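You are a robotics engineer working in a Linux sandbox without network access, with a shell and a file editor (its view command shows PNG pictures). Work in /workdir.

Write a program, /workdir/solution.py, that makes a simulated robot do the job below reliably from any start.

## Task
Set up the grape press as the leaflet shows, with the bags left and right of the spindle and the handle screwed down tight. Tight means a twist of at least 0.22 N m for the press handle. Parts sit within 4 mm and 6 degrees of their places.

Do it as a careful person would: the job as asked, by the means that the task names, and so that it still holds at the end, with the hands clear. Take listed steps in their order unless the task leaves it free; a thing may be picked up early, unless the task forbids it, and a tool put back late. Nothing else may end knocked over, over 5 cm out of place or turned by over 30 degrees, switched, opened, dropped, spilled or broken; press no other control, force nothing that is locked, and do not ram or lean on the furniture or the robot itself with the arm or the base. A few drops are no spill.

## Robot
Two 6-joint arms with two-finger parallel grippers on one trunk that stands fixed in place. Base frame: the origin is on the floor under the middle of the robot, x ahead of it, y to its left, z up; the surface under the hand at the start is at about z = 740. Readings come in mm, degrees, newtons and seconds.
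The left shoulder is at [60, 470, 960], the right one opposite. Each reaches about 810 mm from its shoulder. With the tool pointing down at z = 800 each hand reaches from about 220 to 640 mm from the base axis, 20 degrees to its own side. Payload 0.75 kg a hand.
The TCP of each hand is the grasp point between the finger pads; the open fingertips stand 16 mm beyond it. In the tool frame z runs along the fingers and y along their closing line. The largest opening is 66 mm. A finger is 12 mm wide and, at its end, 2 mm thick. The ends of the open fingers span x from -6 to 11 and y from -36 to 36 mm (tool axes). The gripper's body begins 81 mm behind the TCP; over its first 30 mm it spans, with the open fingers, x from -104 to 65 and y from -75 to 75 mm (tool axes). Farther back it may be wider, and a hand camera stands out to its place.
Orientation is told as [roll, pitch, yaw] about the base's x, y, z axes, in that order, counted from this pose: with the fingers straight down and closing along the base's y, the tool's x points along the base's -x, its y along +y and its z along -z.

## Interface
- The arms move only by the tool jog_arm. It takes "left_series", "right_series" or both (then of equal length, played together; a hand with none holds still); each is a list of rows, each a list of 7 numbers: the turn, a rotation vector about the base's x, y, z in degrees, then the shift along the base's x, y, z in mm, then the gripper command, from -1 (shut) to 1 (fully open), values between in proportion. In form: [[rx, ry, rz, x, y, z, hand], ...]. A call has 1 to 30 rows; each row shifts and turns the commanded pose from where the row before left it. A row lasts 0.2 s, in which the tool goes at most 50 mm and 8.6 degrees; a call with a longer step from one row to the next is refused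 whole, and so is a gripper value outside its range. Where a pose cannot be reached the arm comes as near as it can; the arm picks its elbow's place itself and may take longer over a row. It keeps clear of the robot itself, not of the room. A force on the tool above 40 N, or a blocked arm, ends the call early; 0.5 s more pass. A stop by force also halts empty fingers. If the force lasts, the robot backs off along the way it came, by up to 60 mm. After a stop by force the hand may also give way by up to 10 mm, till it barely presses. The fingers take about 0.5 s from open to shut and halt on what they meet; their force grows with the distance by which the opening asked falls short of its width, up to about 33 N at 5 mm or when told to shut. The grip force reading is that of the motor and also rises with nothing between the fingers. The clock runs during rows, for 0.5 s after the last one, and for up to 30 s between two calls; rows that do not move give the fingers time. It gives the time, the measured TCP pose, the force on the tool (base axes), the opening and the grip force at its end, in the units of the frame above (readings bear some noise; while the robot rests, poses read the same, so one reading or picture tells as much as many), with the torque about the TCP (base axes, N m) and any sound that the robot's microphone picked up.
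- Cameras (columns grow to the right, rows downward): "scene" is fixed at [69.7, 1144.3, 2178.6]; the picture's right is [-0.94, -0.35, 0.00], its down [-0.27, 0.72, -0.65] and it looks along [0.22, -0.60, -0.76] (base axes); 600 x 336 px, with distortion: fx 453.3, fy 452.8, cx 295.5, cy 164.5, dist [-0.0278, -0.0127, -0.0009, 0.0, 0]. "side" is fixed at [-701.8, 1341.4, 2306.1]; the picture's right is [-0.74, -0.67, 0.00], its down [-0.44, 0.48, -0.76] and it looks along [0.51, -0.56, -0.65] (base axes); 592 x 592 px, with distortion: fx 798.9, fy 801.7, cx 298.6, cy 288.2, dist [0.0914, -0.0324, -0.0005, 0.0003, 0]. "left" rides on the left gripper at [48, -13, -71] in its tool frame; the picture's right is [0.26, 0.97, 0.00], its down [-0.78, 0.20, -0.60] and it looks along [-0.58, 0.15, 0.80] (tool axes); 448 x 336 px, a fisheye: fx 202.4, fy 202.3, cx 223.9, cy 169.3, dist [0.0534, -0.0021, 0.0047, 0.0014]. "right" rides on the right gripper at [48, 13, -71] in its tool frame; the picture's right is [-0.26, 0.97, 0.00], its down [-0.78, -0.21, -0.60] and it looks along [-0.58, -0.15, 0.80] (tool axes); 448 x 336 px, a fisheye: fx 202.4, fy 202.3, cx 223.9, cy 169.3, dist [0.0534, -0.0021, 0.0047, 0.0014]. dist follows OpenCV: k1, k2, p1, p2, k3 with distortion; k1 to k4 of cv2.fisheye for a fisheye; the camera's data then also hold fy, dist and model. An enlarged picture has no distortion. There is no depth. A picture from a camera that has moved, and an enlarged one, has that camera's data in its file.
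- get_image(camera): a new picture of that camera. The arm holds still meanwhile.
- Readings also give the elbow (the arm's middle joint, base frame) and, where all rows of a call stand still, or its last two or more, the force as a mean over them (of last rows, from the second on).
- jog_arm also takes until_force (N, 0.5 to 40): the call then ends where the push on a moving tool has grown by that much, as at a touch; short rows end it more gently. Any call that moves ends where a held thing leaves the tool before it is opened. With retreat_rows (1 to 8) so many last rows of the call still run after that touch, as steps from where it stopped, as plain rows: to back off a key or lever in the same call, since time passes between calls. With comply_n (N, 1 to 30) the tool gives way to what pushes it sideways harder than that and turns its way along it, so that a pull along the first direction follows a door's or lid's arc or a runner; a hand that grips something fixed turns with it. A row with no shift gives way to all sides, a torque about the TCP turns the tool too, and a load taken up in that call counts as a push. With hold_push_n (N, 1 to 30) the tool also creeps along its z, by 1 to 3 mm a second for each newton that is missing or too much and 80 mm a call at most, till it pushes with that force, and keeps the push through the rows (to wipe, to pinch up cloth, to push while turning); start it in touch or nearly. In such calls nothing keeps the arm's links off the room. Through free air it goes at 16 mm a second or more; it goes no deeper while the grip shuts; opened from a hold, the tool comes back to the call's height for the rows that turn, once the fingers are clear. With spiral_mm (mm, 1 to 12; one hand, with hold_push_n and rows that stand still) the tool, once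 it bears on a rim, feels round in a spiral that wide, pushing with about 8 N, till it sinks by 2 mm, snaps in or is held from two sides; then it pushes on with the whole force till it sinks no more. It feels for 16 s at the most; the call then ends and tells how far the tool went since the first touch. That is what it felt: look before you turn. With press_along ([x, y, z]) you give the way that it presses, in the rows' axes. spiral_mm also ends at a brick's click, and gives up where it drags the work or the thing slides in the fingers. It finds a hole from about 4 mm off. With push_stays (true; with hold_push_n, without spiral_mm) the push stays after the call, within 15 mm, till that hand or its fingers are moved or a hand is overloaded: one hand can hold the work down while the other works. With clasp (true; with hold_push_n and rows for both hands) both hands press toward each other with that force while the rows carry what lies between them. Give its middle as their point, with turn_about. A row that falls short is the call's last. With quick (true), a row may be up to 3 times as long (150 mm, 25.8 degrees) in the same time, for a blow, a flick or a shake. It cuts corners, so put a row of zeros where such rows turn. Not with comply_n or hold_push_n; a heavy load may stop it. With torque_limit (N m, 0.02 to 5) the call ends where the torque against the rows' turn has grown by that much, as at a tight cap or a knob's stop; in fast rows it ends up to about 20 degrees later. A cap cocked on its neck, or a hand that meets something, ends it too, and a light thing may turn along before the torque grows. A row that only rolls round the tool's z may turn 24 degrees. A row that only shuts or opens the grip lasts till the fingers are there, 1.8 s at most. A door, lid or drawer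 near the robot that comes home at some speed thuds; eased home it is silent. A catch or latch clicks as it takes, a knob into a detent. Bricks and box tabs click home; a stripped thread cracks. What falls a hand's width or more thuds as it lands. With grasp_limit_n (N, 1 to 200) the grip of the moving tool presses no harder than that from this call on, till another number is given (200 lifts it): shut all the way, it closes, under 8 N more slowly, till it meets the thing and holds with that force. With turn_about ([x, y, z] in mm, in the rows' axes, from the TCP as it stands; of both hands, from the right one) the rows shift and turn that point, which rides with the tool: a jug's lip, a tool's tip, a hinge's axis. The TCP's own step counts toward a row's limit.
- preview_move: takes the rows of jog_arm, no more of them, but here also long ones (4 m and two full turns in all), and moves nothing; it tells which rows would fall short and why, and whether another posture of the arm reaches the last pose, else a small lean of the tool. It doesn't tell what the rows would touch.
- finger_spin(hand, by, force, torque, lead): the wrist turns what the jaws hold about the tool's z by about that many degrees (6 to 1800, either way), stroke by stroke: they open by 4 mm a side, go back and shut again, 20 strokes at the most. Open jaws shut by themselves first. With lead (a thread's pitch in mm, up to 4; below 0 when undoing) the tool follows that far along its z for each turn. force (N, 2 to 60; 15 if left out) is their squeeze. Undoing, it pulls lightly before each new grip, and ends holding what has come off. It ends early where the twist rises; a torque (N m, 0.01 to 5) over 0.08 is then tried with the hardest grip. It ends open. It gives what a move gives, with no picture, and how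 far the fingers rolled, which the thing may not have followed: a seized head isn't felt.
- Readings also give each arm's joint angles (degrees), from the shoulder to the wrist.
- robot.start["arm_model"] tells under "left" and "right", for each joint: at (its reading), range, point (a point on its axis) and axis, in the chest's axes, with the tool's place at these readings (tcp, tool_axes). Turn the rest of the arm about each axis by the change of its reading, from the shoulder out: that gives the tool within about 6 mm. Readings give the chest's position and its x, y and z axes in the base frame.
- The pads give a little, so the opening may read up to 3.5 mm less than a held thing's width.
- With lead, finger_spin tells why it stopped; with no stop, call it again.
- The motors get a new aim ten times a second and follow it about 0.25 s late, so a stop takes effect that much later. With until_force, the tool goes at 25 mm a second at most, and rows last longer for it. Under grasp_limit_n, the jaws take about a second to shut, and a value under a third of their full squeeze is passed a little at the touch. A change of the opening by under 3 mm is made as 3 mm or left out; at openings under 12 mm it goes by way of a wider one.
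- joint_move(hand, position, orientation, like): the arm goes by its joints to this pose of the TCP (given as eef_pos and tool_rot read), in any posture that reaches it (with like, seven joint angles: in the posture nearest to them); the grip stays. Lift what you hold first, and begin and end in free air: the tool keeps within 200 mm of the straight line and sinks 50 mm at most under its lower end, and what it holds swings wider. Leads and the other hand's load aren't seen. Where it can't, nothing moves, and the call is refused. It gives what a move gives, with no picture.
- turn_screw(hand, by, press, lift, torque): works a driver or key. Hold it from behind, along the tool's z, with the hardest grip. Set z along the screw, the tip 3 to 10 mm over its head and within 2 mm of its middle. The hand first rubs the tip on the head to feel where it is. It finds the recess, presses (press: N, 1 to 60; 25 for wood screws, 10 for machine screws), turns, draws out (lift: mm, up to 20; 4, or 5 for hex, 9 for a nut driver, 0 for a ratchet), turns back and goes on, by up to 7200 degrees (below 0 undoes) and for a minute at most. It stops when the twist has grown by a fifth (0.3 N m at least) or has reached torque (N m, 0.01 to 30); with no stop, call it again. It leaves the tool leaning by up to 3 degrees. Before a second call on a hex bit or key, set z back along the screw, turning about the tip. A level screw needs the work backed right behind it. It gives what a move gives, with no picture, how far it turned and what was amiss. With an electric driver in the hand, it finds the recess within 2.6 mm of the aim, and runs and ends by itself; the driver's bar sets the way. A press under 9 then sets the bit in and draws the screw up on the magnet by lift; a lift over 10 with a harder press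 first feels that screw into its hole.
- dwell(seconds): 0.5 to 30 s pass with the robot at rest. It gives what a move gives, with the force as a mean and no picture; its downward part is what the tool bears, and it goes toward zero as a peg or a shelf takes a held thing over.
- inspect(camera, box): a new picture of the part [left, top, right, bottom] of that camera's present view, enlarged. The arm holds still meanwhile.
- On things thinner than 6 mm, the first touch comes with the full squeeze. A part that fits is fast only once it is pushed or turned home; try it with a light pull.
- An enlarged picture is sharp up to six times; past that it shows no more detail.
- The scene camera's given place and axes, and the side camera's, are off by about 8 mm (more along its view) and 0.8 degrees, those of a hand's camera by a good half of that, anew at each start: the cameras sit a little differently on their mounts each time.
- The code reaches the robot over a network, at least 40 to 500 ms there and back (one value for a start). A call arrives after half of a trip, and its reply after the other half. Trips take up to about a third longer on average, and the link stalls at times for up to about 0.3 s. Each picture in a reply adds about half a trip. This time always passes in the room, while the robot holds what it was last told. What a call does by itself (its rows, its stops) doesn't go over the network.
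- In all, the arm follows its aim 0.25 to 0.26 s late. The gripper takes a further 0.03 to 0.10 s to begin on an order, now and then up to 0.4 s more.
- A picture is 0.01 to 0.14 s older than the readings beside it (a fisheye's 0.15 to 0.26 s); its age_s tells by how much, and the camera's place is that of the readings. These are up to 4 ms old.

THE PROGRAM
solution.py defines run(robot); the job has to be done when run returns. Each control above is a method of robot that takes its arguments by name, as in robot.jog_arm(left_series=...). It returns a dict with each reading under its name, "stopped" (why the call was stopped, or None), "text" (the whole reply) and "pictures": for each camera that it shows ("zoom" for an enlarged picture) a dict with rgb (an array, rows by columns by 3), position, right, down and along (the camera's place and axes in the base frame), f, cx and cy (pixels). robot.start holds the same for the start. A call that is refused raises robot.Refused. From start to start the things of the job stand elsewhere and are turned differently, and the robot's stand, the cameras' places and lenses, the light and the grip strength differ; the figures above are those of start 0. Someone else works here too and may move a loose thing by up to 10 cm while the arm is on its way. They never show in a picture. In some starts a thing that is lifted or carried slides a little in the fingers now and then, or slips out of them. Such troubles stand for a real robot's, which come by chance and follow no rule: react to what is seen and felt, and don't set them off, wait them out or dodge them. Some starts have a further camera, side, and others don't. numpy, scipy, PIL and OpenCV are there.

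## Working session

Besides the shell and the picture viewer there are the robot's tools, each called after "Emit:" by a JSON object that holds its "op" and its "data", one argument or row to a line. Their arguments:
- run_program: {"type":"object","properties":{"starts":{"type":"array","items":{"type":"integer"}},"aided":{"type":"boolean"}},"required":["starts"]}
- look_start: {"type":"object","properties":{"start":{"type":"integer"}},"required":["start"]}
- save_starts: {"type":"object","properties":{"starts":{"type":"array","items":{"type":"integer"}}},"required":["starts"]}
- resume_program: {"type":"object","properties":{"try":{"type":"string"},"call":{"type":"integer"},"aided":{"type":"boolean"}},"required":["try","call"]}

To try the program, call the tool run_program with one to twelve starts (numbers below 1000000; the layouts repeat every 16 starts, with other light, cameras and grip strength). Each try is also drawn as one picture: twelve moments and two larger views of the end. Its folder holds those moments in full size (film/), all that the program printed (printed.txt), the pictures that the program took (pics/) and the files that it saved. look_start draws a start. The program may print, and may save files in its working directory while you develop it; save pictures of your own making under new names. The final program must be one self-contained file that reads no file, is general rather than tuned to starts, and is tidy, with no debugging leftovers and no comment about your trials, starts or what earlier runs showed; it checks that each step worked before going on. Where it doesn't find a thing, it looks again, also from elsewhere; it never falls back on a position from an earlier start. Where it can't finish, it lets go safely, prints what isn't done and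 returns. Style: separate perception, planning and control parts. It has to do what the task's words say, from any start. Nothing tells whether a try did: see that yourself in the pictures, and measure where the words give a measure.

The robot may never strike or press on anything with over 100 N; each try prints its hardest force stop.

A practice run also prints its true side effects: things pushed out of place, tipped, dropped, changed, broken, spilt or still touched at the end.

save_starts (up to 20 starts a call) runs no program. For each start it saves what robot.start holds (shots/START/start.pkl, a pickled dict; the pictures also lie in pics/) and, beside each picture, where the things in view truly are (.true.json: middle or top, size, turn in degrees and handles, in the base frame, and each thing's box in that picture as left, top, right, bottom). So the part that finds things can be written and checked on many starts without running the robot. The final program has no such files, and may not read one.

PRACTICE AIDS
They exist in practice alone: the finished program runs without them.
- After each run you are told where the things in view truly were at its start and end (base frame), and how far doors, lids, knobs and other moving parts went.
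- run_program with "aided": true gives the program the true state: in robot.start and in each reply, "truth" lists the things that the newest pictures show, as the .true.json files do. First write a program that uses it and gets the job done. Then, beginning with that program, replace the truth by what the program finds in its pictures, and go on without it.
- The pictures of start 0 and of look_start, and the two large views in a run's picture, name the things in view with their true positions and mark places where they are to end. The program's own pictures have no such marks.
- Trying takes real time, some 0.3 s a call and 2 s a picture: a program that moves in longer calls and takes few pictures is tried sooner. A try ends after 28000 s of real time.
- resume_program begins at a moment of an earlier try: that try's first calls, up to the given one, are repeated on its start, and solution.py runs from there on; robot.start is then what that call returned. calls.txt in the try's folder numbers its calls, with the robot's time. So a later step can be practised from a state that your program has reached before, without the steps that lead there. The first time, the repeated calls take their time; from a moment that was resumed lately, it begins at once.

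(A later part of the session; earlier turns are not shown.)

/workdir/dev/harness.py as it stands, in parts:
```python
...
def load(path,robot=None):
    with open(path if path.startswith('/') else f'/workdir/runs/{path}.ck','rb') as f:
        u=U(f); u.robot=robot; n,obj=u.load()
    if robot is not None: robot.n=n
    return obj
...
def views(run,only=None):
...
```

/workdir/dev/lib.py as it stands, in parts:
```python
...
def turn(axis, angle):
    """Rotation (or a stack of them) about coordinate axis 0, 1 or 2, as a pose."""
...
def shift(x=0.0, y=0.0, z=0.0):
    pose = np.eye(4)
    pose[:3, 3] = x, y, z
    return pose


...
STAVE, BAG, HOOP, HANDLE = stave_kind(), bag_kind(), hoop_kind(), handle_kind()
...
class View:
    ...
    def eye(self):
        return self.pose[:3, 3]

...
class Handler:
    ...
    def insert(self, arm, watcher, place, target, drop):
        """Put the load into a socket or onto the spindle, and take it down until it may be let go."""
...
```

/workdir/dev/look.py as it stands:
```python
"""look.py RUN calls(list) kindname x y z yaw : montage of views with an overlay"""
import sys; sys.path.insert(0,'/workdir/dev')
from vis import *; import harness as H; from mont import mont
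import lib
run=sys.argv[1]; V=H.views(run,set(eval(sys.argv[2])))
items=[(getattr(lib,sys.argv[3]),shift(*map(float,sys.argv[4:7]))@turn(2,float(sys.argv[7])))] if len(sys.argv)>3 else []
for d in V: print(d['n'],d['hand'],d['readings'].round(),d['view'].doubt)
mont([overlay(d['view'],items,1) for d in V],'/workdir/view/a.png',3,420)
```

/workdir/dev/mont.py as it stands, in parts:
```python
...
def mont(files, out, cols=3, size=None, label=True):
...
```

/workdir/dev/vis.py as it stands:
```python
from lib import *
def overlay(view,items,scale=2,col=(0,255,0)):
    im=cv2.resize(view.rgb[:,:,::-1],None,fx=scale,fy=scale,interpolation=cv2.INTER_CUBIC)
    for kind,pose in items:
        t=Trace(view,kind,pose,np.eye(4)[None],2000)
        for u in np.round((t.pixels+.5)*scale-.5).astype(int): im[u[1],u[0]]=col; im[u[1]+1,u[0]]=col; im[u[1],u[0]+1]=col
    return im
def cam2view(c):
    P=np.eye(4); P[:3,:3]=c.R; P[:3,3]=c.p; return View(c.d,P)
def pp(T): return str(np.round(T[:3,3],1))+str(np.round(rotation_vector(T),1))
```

```bash
cd /workdir; cat > /tmp/bs.py <<'E'
import glob,re,sys
for f in sorted(glob.glob('/workdir/runs/02[8]_*/log.txt')+glob.glob('/workdir/runs/032_*/log.txt')):
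    L=open(f).read().split('== 2')[0].splitlines(); idx=None; seen=set()
    for i,l in enumerate(L):
        if l.startswith('== '): idx=l[3:]
        if l.startswith('bag call'): plan=l.split()
        if 'let go' in l: lg=l.split('at')[1]
        if 'held bag' in l: hd=l.split(' d ')[1].split('doubt')[0]
        if 'placed bag' in l and i+1<len(L) and L[i+1].startswith('The bag sits') and idx not in seen:
            seen.add(idx)
            print(re.sub(r'\s+',' ',' '.join([f.split('start')[1][:2],idx,plan[3][0],'t'+plan[5],'dr'+plan[9],'| go',lg,'|',l.split('share')[1].split('doubt')[0].replace(' d ',' '),'|',L[i+1].split()[3]])))
E
python3 /tmp/bs.py
```

```text
33 0 r t40 dr0 | go [-0.3 -0.4 0.4] | 0.87 n 320 [-0.4 -1.3 1. ] [ 0.7 0.1 -0.3] | 2.0
33 1 r t20 dr3 | go [0.5 0.6 5.3] | 0.85 n 173 [ 0.5 -0.5 -2.4] [ 0.4 -0. -0.6] | 2.5
36 0 r t40 dr0 | go [-0.5 0.6 1.6] | 0.86 n 366 [-0.5 -0.3 0.9] [-0.3 0.1 -0. ] | 1.0
36 1 r t20 dr0 | go [ 0.7 -0.5 3.6] | 0.81 n 170 [ 2.8 -0.3 -0. ] [-0.2 -0.2 0.7] | 2.7
38 0 r t55 dr0 | go [-0.8 0.2 0.5] | 0.73 n 295 [-0.8 0.2 0. ] [1.4 1.2 0.1] | 0.6
38 1 r t35 dr8 | go [ 0.1 -0.8 10. ] | 0.74 n 185 [ 1.3 -1.7 -1.3] [ 0. 0.4 -0.4] | 2.6
39 0 r t30 dr0 | go [-0.3 -0.7 0.8] | 0.79 n 341 [-1. -0.1 0.7] [-0. -0. 0.2] | 1.2
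39 1 r t30 dr3 | go [ 0.6 -0.2 5.4] | 0.78 n 192 [ 2. 0.2 -1.8] [-0. 0.1 -0.2] | 2.7
40 0 r t35 dr0 | go [-0.3 0.4 2.7] | 0.70 n 288 [-0.1 1.4 0.8] [0.4 0.3 0.8] | 1.4
40 1 r t20 dr0 | go [ 0. -0.2 1.8] | 0.80 n 165 [ 0.6 1. -0.6] [-0.4 -0.1 0.2] | 1.5
41 0 r t30 dr0 | go [-0.4 -0.5 1.1] | 0.81 n 348 [-0.4 1.1 0.9] [ 1.2 -0.2 0.3] | 1.1
41 1 r t15 dr0 | go [-0.6 0.3 0.6] | 0.84 n 174 [-0.2 1.6 -1.7] [ 0.3 -0.2 -1. ] | 2.2
43 0 r t55 dr0 | go [-0.6 0.3 1.5] | 0.81 n 354 [-0.7 0.3 1.1] [ 0.2 -0. -0.5] | 1.3
43 1 r t35 dr4 | go [-0.7 0.3 5.2] | 0.77 n 176 [ 0.7 1.3 -1.8] [-0.1 0.9 1. ] | 2.6
44 0 r t35 dr0 | go [ 0.4 -0.7 3.3] | 0.89 n 302 [ 0.2 -0.7 0.5] [ 0.7 0. -0.6] | 1.2
44 1 r t20 dr3 | go [0.5 0.2 5. ] | 0.81 n 142 [ 1. -2.3 -0.6] [-0.1 0.1 -0.2] | 2.5
47 0 r t30 dr0 | go [0.7 0.3 1.2] | 0.77 n 326 [ 0.4 -0.2 0.9] [0.3 0.1 0.1] | 1.0
47 1 r t25 dr3 | go [ 0.7 -0.2 6.3] | 0.82 n 212 [ 0.9 -3.1 -0.4] [-3.4 1.9 2.6] | 2.3
48 0 l t25 dr0 | go [-0.3 0.5 1.7] | 0.73 n 258 [-0.1 -0.9 0.4] [-1. -0. -0.2] | 0.5
48 1 l t30 dr7 | go [0.1 0.1 9.1] | 0.81 n 345 [2.3 1. 0.9] [-0.8 0. 0.6] | 2.9
49 0 r t40 dr0 | go [-0.6 -0.1 1.9] | 0.87 n 337 [-0.7 -0.8 0.9] [ 0. 0.2 -0.1] | 1.3
49 1 r t25 dr3 | go [ 0.5 -0.4 5.3] | 0.77 n 160 [ 0.5 -0.1 -1.7] [-0. -0.2 -0.6] | 1.8
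51 0 l t45 dr0 | go [ 0.7 -0.6 2.7] | 0.78 n 314 [ 1.1 -1.6 0.8] [-0. -0.2 -0. ] | 2.0
51 1 r t35 dr8 | go [ 0.4 -0.6 9. ] | 0.67 n 160 [ 1.9 -1. -0.2] [ 0.3 0.1 -0.4] | 2.3
55 0 r t30 dr0 | go [-0.6 0.6 2.5] | 0.74 n 320 [-0.9 0.8 0.8] [ 0.4 0.1 -0.2] | 1.3
55 1 r t30 dr4 | go [-0.4 0.7 4. ] | 0.76 n 189 [ 0.7 0. -1.5] [-0.1 -0.1 0.1] | 1.6
56 0 r t30 dr0 | go [0.4 0.6 1.8] | 0.74 n 316 [ 0.3 -1.1 0.7] [ 0.3 -0.3 -0.4] | 1.4
56 1 r t20 dr1 | go [ 0.6 -0.2 3.3] | 0.82 n 144 [ 0.9 -1.3 -0.2] [0. 0.2 0.1] | 1.6
57 0 r t30 dr0 | go [0.2 0.9 2.2] | 0.77 n 328 [0.7 0.6 0.8] [ 1. -0.2 -0.2] | 1.0
57 1 r t15 dr0 | go [-0.1 0.5 1.3] | 0.80 n 165 [ 0.1 0.9 -2.8] [-1.6 0. 0.2] | 3.4
58 0 r t30 dr0 | go [0.3 0.4 2.7] | 0.79 n 334 [ 1. -0.1 0.8] [ 0.2 -0.3 -0.4] | 1.2
58 1 r t25 dr3 | go [ 0.1 -0.7 4.4] | 0.85 n 174 [ 0. -1.9 -0.1] [-0.3 -0.1 0. ] | 1.7
60 0 r t35 dr0 | go [-0.5 -0.3 1.5] | 0.85 n 282 [-0.4 -0.4 0.5] [ 0.6 0.1 -0.7] | 1.0
60 1 r t20 dr3 | go [-0.1 -0.4 5. ] | 0.84 n 168 [ 0.6 -3.9 -0.6] [-0.2 0.1 -1.3] | 3.9
61 0 r t35 dr0 | go [0.6 0.1 1.5] | 0.83 n 288 [0.4 0.8 0.6] [ 0.5 0. -0.1] | 0.9
61 1 r t25 dr3 | go [ 0.2 -0.6 4.5] | 0.81 n 166 [ 0.4 -0.9 -0.8] [-0.4 -0.1 0.8] | 1.1
62 0 l t20 dr0 | go [ 0.6 -0.3 2.8] | 0.79 n 267 [ 1.1 -1.8 0.3] [-0.3 0. 0.2] | 1.9
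62 1 l t30 dr10 | go [ 0.4 0.2 11. ] | 0.77 n 315 [-0.3 1.5 0.8] [-0.7 -0.3 0.3] | 2.1
63 0 r t30 dr0 | go [ 0. -0.1 1.4] | 0.75 n 307 [-0.3 1.7 0.7] [ 0. -0.2 0.4] | 1.8
63 1 r t25 dr0 | go [ 0.6 -0.6 1.8] | 0.85 n 178 [ 2.9 1.6 -1.8] [ 1. -0.5 -0.4] | 3.3
```

```bash
cd /workdir; cat > /tmp/l1.py <<'E'
import sys; sys.path.insert(0,'/workdir/dev')
from vis import *; import harness as H; from mont import mont
ims=[]
for run,b,rng in (('032_start60',(510,-150),range(268,288)),('032_start63',(560,-100),range(276,297))):
    V=[d for d in H.views(run,set(rng)) if d['view'].doubt is not None][-4:]
    P=shift(b[0],b[1]-31,780)@turn(2,-90)
    for d in V: print(run,d['n'],d['hand'],d['view'].eye.round(),d['view'].doubt.round(1)); ims.append(overlay(d['view'],[(BAG,P)],1))
mont(ims,'/workdir/view/a.png',4,390)
E
python3 /tmp/l1.py
```

```text
032_start60 271 left [540. 146. 918.] [0.3 0.4 0.3]
032_start60 276 right [ 503. -189.  939.] [0.3 0.4 0.5]
032_start60 279 left [540. 146. 918.] [0.3 0.4 0.3]
032_start60 285 right [ 502. -190.  965.] [0.3 0.3 0.4]
032_start63 279 left [583. 192. 963.] [0.3 0.4 0.3]
032_start63 284 right [ 544. -140.  931.] [0.3 0.4 0.6]
032_start63 287 left [583. 192. 964.] [0.3 0.4 0.3]
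032_start63 294 right [ 537. -143.  950.] [0.3 0.3 0.4]
```

View /workdir/view/a.png

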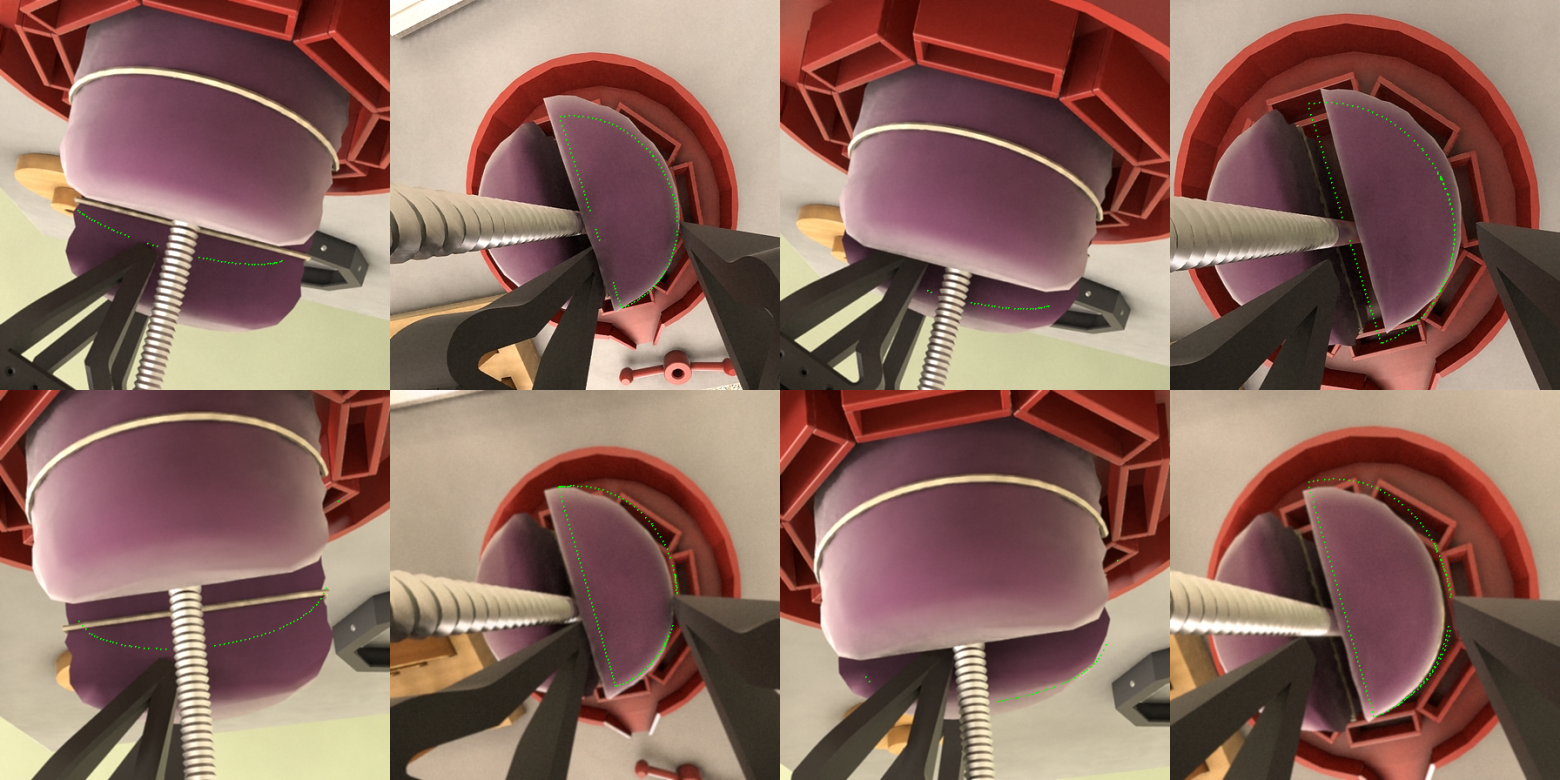

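```bash
cd /workdir; cat > /tmp/g.py <<'E'
import sys; sys.path.insert(0,'/workdir/dev')
from lib import *; import pickle
np.set_printoptions(suppress=True,linewidth=220)
G=pickle.load(open(f'/workdir/runs/{sys.argv[1]}/glides.pk','rb'))
for g in G:
    if int(sys.argv[2])<=g['n']<=int(sys.argv[3]): print(g['n'],g['hand'][0],int(g['fine']),'want',g['want'].round(1),'got-want',(g['got']-g['want']).round(1)[1:3],'aim-read',(g['aim']-g['readings']).round(1)[1:3],'read',g['readings'].round(1)[1:3],'miss',g['miss'].round(1),'F',np.round(g['force']))
E
python3 /tmp/g.py 032_start54 200 225; python3 -c "
import json; print([t for t in json.load(open('shots/0/pics/000_scene.true.json')) if 'bag' in t['name']][0])" 2>&1 | tail -1 | cut -c1-400; grep -n -B7 -A1 'held up' runs/032_start62/log.txt | cut -c1-150 | grep -v anchor | sed 's/doubt.*//' | head -48
```

```text
210 r 0 want [  59.8   70.7   24.   -54.    62.6 -102.6] got-want [ 0.3 -1.4] aim-read [-1.2  0.1] read [71.1 22.7] miss [-3.4 -4.5  3.3] F [ -7. -14.   1.]
211 r 0 want [  59.8   70.7   24.   -54.    62.6 -102.6] got-want [-0.1  1.7] aim-read [-0.8 -1.3] read [70.7 25.7] miss [-4.5 -8.3 -8.7] F [ -6. -11.   0.]
212 r 0 want [  59.8   70.7   24.   -54.    62.6 -102.6] got-want [ 0.4 -2. ] aim-read [-2.7  1. ] read [71.2 22.1] miss [-3.3 -3.7  5.3] F [-3. -6. -4.]
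213 r 0 want [  59.8   70.7   24.   -54.    62.6 -102.6] got-want [-0.2  1.9] aim-read [-2.3 -0.8] read [70.6 25.9] miss [-5.  -8.8 -8.9] F [10. 19. -7.]
214 r 0 want [  59.8   70.7   24.   -54.    62.6 -102.6] got-want [-0.3  1.4] aim-read [-2.2 -1.7] read [70.6 25.5] miss [-4.8 -8.3 -6.1] F [11. 20. -9.]
215 r 0 want [  59.8   70.7   24.   -54.    62.6 -102.6] got-want [-0.2  1.3] aim-read [-0.7 -2.3] read [70.6 25.4] miss [-4.3 -7.3 -5.1] F [ 7. 11. -4.]
216 r 0 want [  59.8   70.7   24.   -54.    62.6 -102.6] got-want [-0.1  0.2] aim-read [-0.8 -1.8] read [70.7 24.3] miss [-3.5 -6.2 -0.1] F [ 4.  8. -2.]
217 r 1 want [  59.8   70.6   24.1  -54.    62.8 -102.5] got-want [-0.   0.6] aim-read [-0.8 -1.7] read [70.7 24.7] miss [-0.4 -0.6 -3.3] F [ 5.  7. -2.]
TypeError: string indices must be integers, not 'str'
54-   at grasp [-0.7 -0.4 -0.3]
55-   shut 48.8 for 45.4 [-0.6 -0.3 -0.6]
57-   held bag share 0.70 n 111 d [-1.7  0.1  3.9] [-1.3  0.4 -2.4] 
58-   down 7 [-0.   0.6  6. ]
60-   held bag share 0.68 n 107 d [-0.4 -0.4  0.4] [-0.1  0.  -0. ] 
61:Trouble: the right hand is held up by something.
62-   regain left 0 astray 2.1
--
66-      far 0 [ 1.7  2.3 18.4] [ 0.24 -0.    4.37 -0.58 -5.85  1.02] [ 1.  1.  1. -1. -1.  1.] [0. 0. 0. 0. 0. 0.] [2.1, 2.8, -0.6]
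67-      far 1 [ 0.9  1.8 13.5] [ 0.09 -0.    2.92 -0.35 -4.02  0.55] [ 1.  1.  1. -1. -1.  1.] [ 0.06  0.    1.17 -0.16 -1.57  0.27] [1.2, 0.4, -0.2]
68-      far 2 [-1.4 -2.1  9.6] [ 0.03 -0.    2.09 -0.19 -3.75  0.43] [ 1.  1.  1. -1. -1.  1.] [ 0.1   0.    2.   -0.28 -2.    0.47] [2.6, 4.3, -0.3]
69-      far 3 [-1.5 -2.4  9. ] [ 0.03  0.    1.91 -0.18 -3.55 -0.08] [ 1.  1.  1. -1. -1.  1.] [ 0.12  0.    2.   -0.38 -2.    0.69] [2.5, 5.1, -1.0]
70-      far 4 [-2.5 -4.3  9.8] [ 0.04 -0.    2.09 -0.17 -4.28 -0.07] [ 1.  1.  1. -1. -1.  1.] [ 0.13  0.    2.   -0.47 -2.    0.65] [-2.6, -5.5, -1.
71-      far 5 [ 0.4 -2.1 10.4] [ 0.05 -0.    2.22  0.15 -3.76 -0.06] [ 1.  1.  1. -1. -1.  1.] [ 0.15  0.    2.   -0.55 -2.    0.61] [2.7, 4.2, -0.3]
72-      far 6 [-0.5 -3.3 10.2] [ 0.03 -0.    2.21  0.14 -4.04 -0.06] [ 1.  1.  1. -1. -1.  1.] [ 0.17  0.    2.   -0.48 -2.    0.59] [0.0, -0.7, -0.7
73:Trouble: the right hand is held up by something.
74-   regain left 0 astray 1.6
--
77-   base check [[-0.3  0.1 -0.1  0.2 -0.1 -0.4]
78- [-0.   0.  -0.  -0.2 -0.1 -0.2]
79- [-0.2  0.1 -0.1 -0.1  0.1 -0.1]]
81-   held bag share 0.68 n 82 d [ 0.6 -1.4 -2.3] [-1.4  0.2 -0.5] 
82-      far 0 [-1.7 -0.8 14.3] [ 0.64  0.62  2.28 -1.39 -4.74  1.15] [ 1.  1.  1. -1. -1. -1.] [0. 0. 0. 0. 0. 0.] [1.1, 0.5, 0.9]
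83-      far 1 [-1.8  1.2 10.1] [ 0.38  0.26  1.94 -1.27 -3.59  0.86] [ 1.  1.  1. -1. -1.  1.] [ 0.22  0.22  0.79 -0.48 -1.65  0.4 ] [0.6, -1.0, 1.5]
84:Trouble: the right hand is held up by something.
85-   regain left 0 astray 4.2
--
330-   held stave share 0.96 n 359 d [-0.2 -1.3  0.8] [-0.1  0.1  0.6] 
331-      far 1 [ 5.1 -4.3  7.7] [ 0.01 -0.75  2.93  0.04 -0.77 -0.07] [-1. -1.  1.  1. -1. -1.] [ 0.06 -2.    2.    0.09 -1.81 -0.06] [10.3, -8.7, 0.
332-      far 2 [ 6.5 -5.9 18.2] [ 0.04  0.    2.45 -0.07 -0.26 -0.07] [-1. -1.  1.  1. -1. -1.] [ 0.07 -2.    2.    0.11 -2.   -0.1 ] [-4.0, 3.5, -6.
333-      far 3 [ 7.2 -5.9 10.7] [ 0.03  0.    0.85  0.04  0.97 -0.08] [-1. -1.  1.  1. -1. -1.] [ 0.08 -2.    2.    0.1  -2.   -0.11] [17.6, -15.5, 4
334-      far 4 [ 5.2 -4.3 10.4] [ 0.03  0.    1.94  0.03 -0.21  0.24] [-1. -1.  1.  1.  1. -1.] [ 0.09 -2.    2.    0.11 -1.66 -0.14] [11.3, -10.2, 3
335-      far 5 [ 4.9 -4.4  8.9] [ 0.04  0.    1.62 -0.06 -0.01 -0.08] [-1. -1.  1.  1. -1.  1.] [ 0.1  -2.    2.    0.13 -1.75 -0.04] [12.9, -11.3, 5
336:Trouble: the left hand is held up by something.
337-   regain left 0 astray 8.8
```

```bash
cd /workdir; sed -n '44,53p;62,65p;74,76p;85,100p' runs/032_start62/log.txt | grep -v anchor | sed 's/doubt.*//; s/  */ /g' | cut -c1-140; n=$(grep -m2 'bag call' runs/032_start62/log.txt | tail -1 | cut -d' ' -f3); grep 'bag call' runs/032_start62/log.txt; python3 /tmp/g.py 032_start62 268 300 | cut -c1-170 | head -24;  python3 -c "
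import json; T=json.load(open('shots/0/pics/000_scene.true.json')); T=T['things'] if 'things' in T else T; print([t for t in T if 'bag' in t['name']][0])" 2>&1 | tail -1 | cut -c1-400
```

```text
 let go at [ 0.6 -0.3 2.8]
 placed bag share 0.79 n 267 d [ 1.1 -1.8 0.3] [-0.3 0. 0.2] 
The bag sits 1.9 mm and 0.4 degrees from its place.
checkpoint done0 call 288 time 489.4
== 1
bag call 288 right tilt 0 w 45 drop 0 cost 3.6 False
 close bag share 0.87 n 206 d [ 3. 0.9 -1.1] [ 0. -0.1 -2.5] 
 close bag share 0.82 n 191 d [ 0.5 -0.2 -0.5] [ 0.1 -0.2 -0.1] 
 regain left 0 astray 2.1
 regain right 30 astray 19.5
 held bag share 0.78 n 103 d [-2.4 5.1 -3.6] [1.1 2.6 2.8] 
 regain left 0 astray 1.6
 regain right 30 astray 22.9
 sync left [-0.1 -0.2 0. 1. -0.6 0.9]
 regain left 0 astray 4.2
 regain right 30 astray 13.8
 held bag share 0.69 n 85 d [0.9 0.9 1.5] [ 0.2 -0.6 0.6] 
 down 7 [0.6 0.6 7.3]
 held bag share 0.66 n 80 d [ 0.1 0. -0.2] [ 0.1 -0.1 0.4] 
 let go at [ 0.5 -0.1 2.4]
 placed bag share 0.80 n 122 d [-8.7 15.6 -4.9] [ 0.2 -0.6 -7.5] 
bag call 398 left tilt 30 w 43 drop 10 cost 3.2 True
 sync right [-0.1 0.2 -0. 0.1 -1.8 -3.8]
 sync left [-0. -0. 0.1 -0. 0. 0.3]
 close bag share 0.68 n 172 d [-3.1 0.1 0.5] [0. 0. 0.4] 
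 close bag share 0.65 n 162 d [ 0. -0.2 0.1] [-0. 0. 0.3] 
 far 1 [-0.6 2.9 -6.8] [ 0.03 -0. -0.49 -0.01 0.14 0.05] [-1. 1. 1. -1. -1. 1.] [-0.08 0.16 0.31 0.08 0.27 0.06] [1.8, -8.6, 0.2]
bag call 179 left tilt 45 w 43 drop 0 cost 2.7 True
bag call 196 right tilt 0 w 45 drop 0 cost 0.5 False
bag call 230 left tilt 20 w 43 drop 0 cost 1.5 True
bag call 288 right tilt 0 w 45 drop 0 cost 3.6 False
bag call 398 left tilt 30 w 43 drop 10 cost 3.2 True
271 l 0 want [  46.7   40.3   68.5  -15.7   57.  -126.1] got-want [ 0.3 -0.1] aim-read [-0.6 -1.1] read [40.4 68.4] miss [-1.7 -0.9 -2. ] F [-10.  11.  -2.]
272 l 1 want [  46.8   40.6   67.9  -15.7   57.6 -126.2] got-want [ 0.1 -0.3] aim-read [-0.7 -0.9] read [40.5 67.7] miss [-0.7 -0.4  0. ] F [-10.  10.  -2.]
273 l 0 want [  46.7   41.9   69.7  -16.2   54.4 -125.2] got-want [ 0.3 -0.5] aim-read [-0.8  0.2] read [42.  69.3] miss [ 0.8 -0.5 -0.5] F [ 3. -3. -0.]
280 l 1 want [  46.8   42.2   70.   -16.4   53.6 -125. ] got-want [ 0.1 -0.2] aim-read [-0.9  0.1] read [42.1 69.9] miss [ 0.6 -0.3  0.8] F [ 4. -3.  0.]
282 l 0 want [  46.8   39.5   67.7  -15.7   58.2 -126.2] got-want [0.1 0.1] aim-read [-2.2 -0.9] read [39.4 67.9] miss [ 1.   0.9 -0.9] F [ 0. -1. -5.]
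296 r 0 want [ 32.7  56.9  41.4  -0.3  63.6 -89.2] got-want [ 0.  -0.2] aim-read [-0.5 -0.2] read [57.  41.1] miss [ 0.4 -1.1  0.8] F [-5. -4.  3.]
299 r 0 want [ 32.7  58.9  44.   -0.4  58.8 -89.1] got-want [-0.1 -0.2] aim-read [-0.4 -0.2] read [58.8 43.7] miss [0.4 0.3 1.8] F [-2.  0.  3.]
300 r 1 want [ 32.7  58.8  45.5  -0.4  56.9 -89.1] got-want [-0.   0.1] aim-read [-0.4 -0.3] read [58.8 45.4] miss [-0.7 -0.4 -0.3] F [2. 1. 4.]
{'name': 'grape bag', 'centre': [441.0, -168.0, 775.0], 'size': [46.0, 107.0, 70.0], 'yaw': -67.0, 'tilt': 0, 'foot_top_z': [740.0, 810.0], 'box': [310, 121, 335, 138]}
```

```bash
cd /workdir; python3 /tmp/g.py 032_start62 303 345 | cut -c1-150 | head -22; python3 dev/look.py 032_start62 "range(308,326)" | cut -c1-100
```

```text
312 r 1 want [49.1 45.  68.7  0.3 64.8 76.7] got-want [0.  0.4] aim-read [-0.5 -0.7] read [45.1 68.9] miss [ 0.2 -1.  -2.2] F [1. 2. 1.]
313 r 0 want [49.1 45.9 67.7  0.3 65.6 76.6] got-want [-0.1  0.4] aim-read [-0.2 -1.6] read [45.8 67.9] miss [-0.   0.6 -1. ] F [-8. -9. -1.]
317 r 1 want [49.1 45.8 69.   0.3 63.6 76.6] got-want [-0.  -0.6] aim-read [-0.2  0. ] read [45.8 68.1] miss [0.4 1.  3.5] F [ 4.  3. 13.]
318 r 1 want [49.1 45.7 69.   0.3 63.6 76.6] got-want [-0.1 -0.5] aim-read [-0.1  0.4] read [45.7 68.3] miss [0.4 1.1 3.5] F [ 2.  1. 12.]
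319 r 1 want [49.1 45.7 69.2  0.3 63.4 76.6] got-want [-0.4  0.1] aim-read [0.3 0.1] read [45.3 69.1] miss [1.1 1.1 3.4] F [ 0.  2. 17.]
320 r 1 want [49.2 45.2 69.1  0.1 63.6 76.7] got-want [0.  0.2] aim-read [ 0.3 -0.5] read [45.3 69.1] miss [ 0.1  0.1 -1. ] F [ 1.  2. 12.]
331 r 1 want [ 58.   38.3  80.9  -3.2  61.8 -89.9] got-want [ 0.2 -4.4] aim-read [-1.1  4.1] read [38.6 76.3] miss [ 1.7  2.3 18.4] F [ 2.  3. -1.]
332 r 1 want [ 58.   38.6  80.5  -3.2  62.2 -89.9] got-want [ 0.  -2.9] aim-read [-1.1  3.8] read [38.6 77.3] miss [ 0.9  1.8 13.5] F [ 1.  0. -0.]
333 r 1 want [ 58.   38.6  80.5  -3.2  62.2 -89.9] got-want [ 0.  -2.1] aim-read [-1.1  3.8] read [38.7 78.2] miss [-1.4 -2.1  9.6] F [ 3.  4. -0.]
334 r 1 want [ 58.   38.6  80.4  -3.2  62.3 -89.9] got-want [-0.  -1.9] aim-read [-1.1  3.6] read [38.7 78.3] miss [-1.5 -2.4  9. ] F [ 2.  5. -1.]
335 r 1 want [ 58.   38.6  80.4  -3.2  62.3 -89.9] got-want [ 0.  -2.1] aim-read [-1.1  3.8] read [38.7 78.1] miss [-2.5 -4.3  9.8] F [-3. -6. -1.]
336 r 1 want [ 58.   38.6  80.4  -3.2  62.3 -89.9] got-want [ 0.  -2.2] aim-read [-1.1  3.9] read [38.7 78. ] miss [ 0.4 -2.1 10.4] F [ 3.  4. -0.]
337 r 1 want [ 58.   38.6  80.4  -3.2  62.3 -89.9] got-want [ 0.  -2.2] aim-read [-1.1  3.9] read [38.7 78. ] miss [-0.5 -3.3 10.2] F [ 0. -1. -1.]
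338 r 1 want [ 58.   38.6  78.   -3.4  66.7 -89.8] got-want [ 0.  -3.9] aim-read [-1.2  3.6] read [38.7 73.9] miss [ 0.3  1.1 18.9] F [-4. -7. -3.]
310 right [50. 45. 65. -1. 71. 80.] None
311 right [50. 45. 65. -1. 71. 80.] [0.61117316 0.61927907 0.84509325]
315 right [49. 46. 68. -0. 66. 77.] None
316 right [49. 46. 68. -0. 66. 77.] [0.83160865 0.70826219 0.93400475]
```

View /workdir/view/a.png

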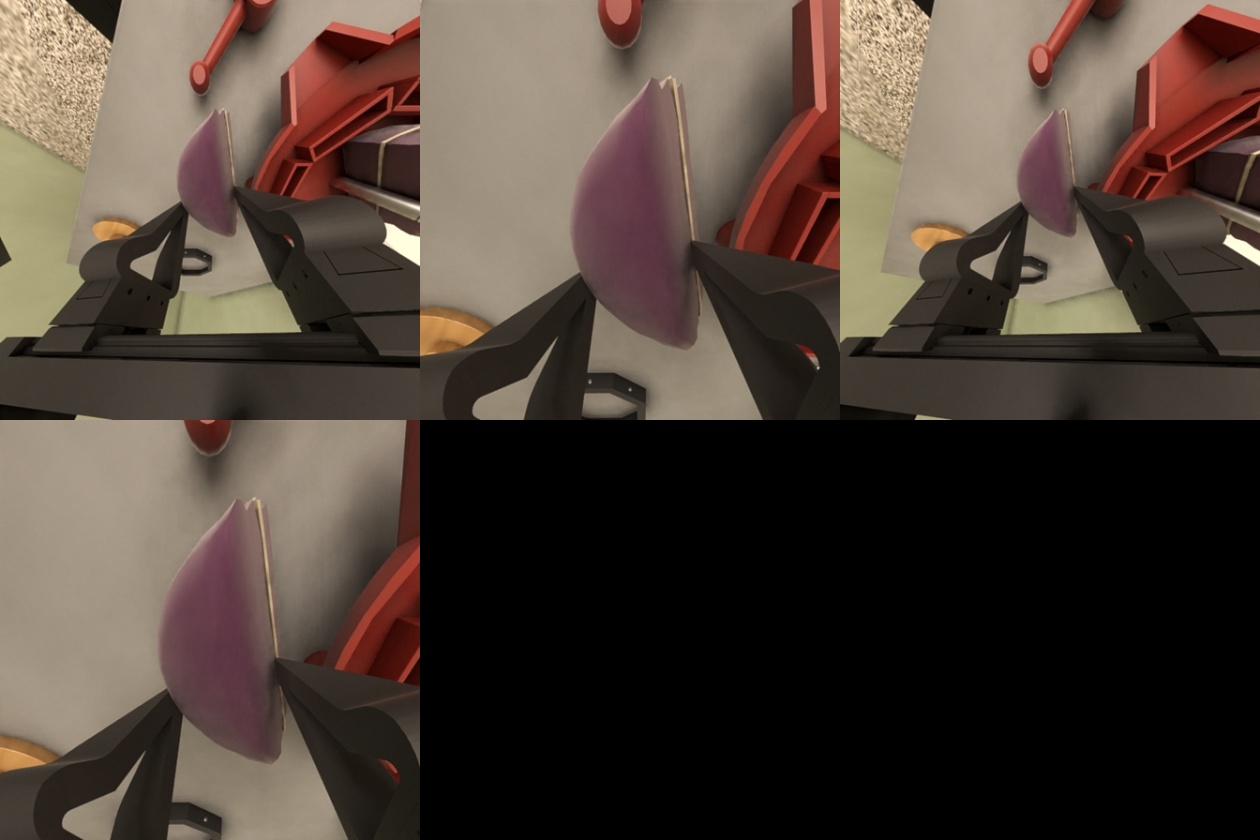

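```bash
cd /workdir; grep -h 'regain.* 30 ' runs/032_*/log.txt | awk '{printf "%s%s ", substr($2,1,1), $5}'; echo; sed -n '318,330p' runs/032_start62/calls.txt | tr '\n' ';'; cat > solution.py <<'E'
import sys; sys.path.insert(0,'/workdir/dev')
from exp import *
def run(robot):
    def show(w,r): print(w,r['time_s'],r['right_eef_pos'],r['right_joint angles'],r['right_force'],r['right_grip_width'],r['stopped'])
    show('start',robot.start)
    show('rise',robot.jog_arm(right_series=[[0,0,0,0,0,7.5,-1]]*4+[[0,0,0,0,0,0,-1]]))
    show('dwell',robot.dwell(seconds=1))
    show('rise',robot.jog_arm(right_series=[[0,0,0,0,0,7.5,-1]]*4+[[0,0,0,0,0,0,-1]]))
    show('dwell',robot.dwell(seconds=1))
E
```

```text
l2.1 r19.1 l3.9 r2.2 r27.0 r41.3 r2.3 r2.5 r3.1 l7.4 r2.5 r17.1 r11.5 r4.8 r12.9 l5.7 r1.9 r19.5 r22.9 r13.8 l4.1 
318 581.1 s jog_arm;319 582.3 s jog_arm;320 583.5 s jog_arm;321 585.3 s dwell;322 586.5 s jog_arm;323 588.2 s dwell;324 590.0 s jog_arm;325 590.6 s preview_move;326 597.4 s jog_arm;327 602.6 s jog_arm;328 603.9 s dwell;329 604.2 s inspect;330 604.6 s inspect;
```

Emit:
{"op": "resume_program", "data": {
  "try": "032_start62",
  "call": 323,
  "aided": true
}}

```text
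start 62: the program ran to its end; ended at 595 s after 4 calls; force stops 0; side effects: gp bag2 is still touched; picture: runs/033_start62/film.png
truly, at the start (base frame, mm): oak stave middle [328.0, 401.0, 803.0], turned -86.0 degrees; oak stave middle [331.0, 357.0, 803.0], turned -86.0 degrees; oak stave middle [334.0, 313.0, 803.0], turned -86.0 degrees; oak stave middle [337.0, 270.0, 803.0], turned -86.0 degrees; oak stave middle [408.0, 407.0, 803.0], turned -86.0 degrees; oak stave middle [411.0, 363.0, 803.0], turned -86.0 degrees; oak stave middle [414.0, 319.0, 803.0], turned -86.0 degrees; oak stave middle [417.0, 275.0, 803.0], turned -86.0 degrees; iron hoop middle [562.0, -320.0, 751.0], turned -180.0 degrees; grape bag middle [391.0, -96.0, 775.0], turned 89.0 degrees; grape bag middle [607.0, -132.0, 775.0], turned 32.0 degrees; pressing board middle [358.0, -321.0, 755.0], turned 95.0 degrees; spacer block middle [554.0, 400.0, 752.0], turned 15.0 degrees; spacer block middle [557.0, 238.0, 752.0], turned 168.0 degrees; thrust washer middle [652.0, 334.0, 744.0], turned 50.0 degrees; press handle middle [332.0, 57.0, 753.0], turned -88.0 degrees
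truly, at the end (base frame, mm): oak stave middle [328.0, 401.0, 803.0], turned -86.0 degrees; oak stave middle [331.0, 357.0, 803.0], turned -86.0 degrees; oak stave middle [334.0, 313.0, 803.0], turned -86.0 degrees; oak stave middle [337.0, 270.0, 803.0], turned -86.0 degrees; oak stave middle [408.0, 407.0, 803.0], turned -86.0 degrees; oak stave middle [411.0, 363.0, 803.0], turned -86.0 degrees; oak stave middle [414.0, 319.0, 803.0], turned -86.0 degrees; oak stave middle [417.0, 275.0, 803.0], turned -86.0 degrees; iron hoop middle [562.0, -320.0, 751.0], turned -180.0 degrees; grape bag middle [511.0, 79.0, 815.0], turned 90.0 degrees; grape bag middle [396.0, -64.0, 811.0], turned -118.0 degrees; pressing board middle [358.0, -321.0, 755.0], turned 95.0 degrees; spacer block middle [554.0, 400.0, 752.0], turned 15.0 degrees; spacer block middle [557.0, 238.0, 752.0], turned 168.0 degrees; thrust washer middle [652.0, 334.0, 744.0], turned 50.0 degrees; press handle middle [332.0, 57.0, 753.0], turned -88.0 degrees
start 588.2 [409.2, -66.1, 805.1] [49.3, 45.3, 0.0, 69.2, -0.5, 64.0, 77.0] [0.6, 1.1, 10.3] 48.8 None
rise 590.0 [403.0, -73.4, 808.5] [49.3, 45.3, 0.0, 68.5, -0.5, 67.8, 77.0] [0.9, 1.4, -7.8] 48.8 None
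dwell 591.8 [403.4, -73.2, 809.3] [49.3, 45.2, 0.0, 68.4, -0.5, 67.8, 77.0] [1.7, 2.2, -7.6] 48.8 None
rise 593.6 [403.8, -73.2, 836.2] [49.3, 43.2, 0.0, 66.6, -0.5, 71.9, 76.9] [3.1, 2.7, -9.0] 48.8 None
dwell 595.3 [404.0, -72.9, 837.0] [49.3, 43.2, 0.0, 66.6, -0.5, 71.9, 76.9] [0.9, 3.5, -7.8] 48.8 None
```

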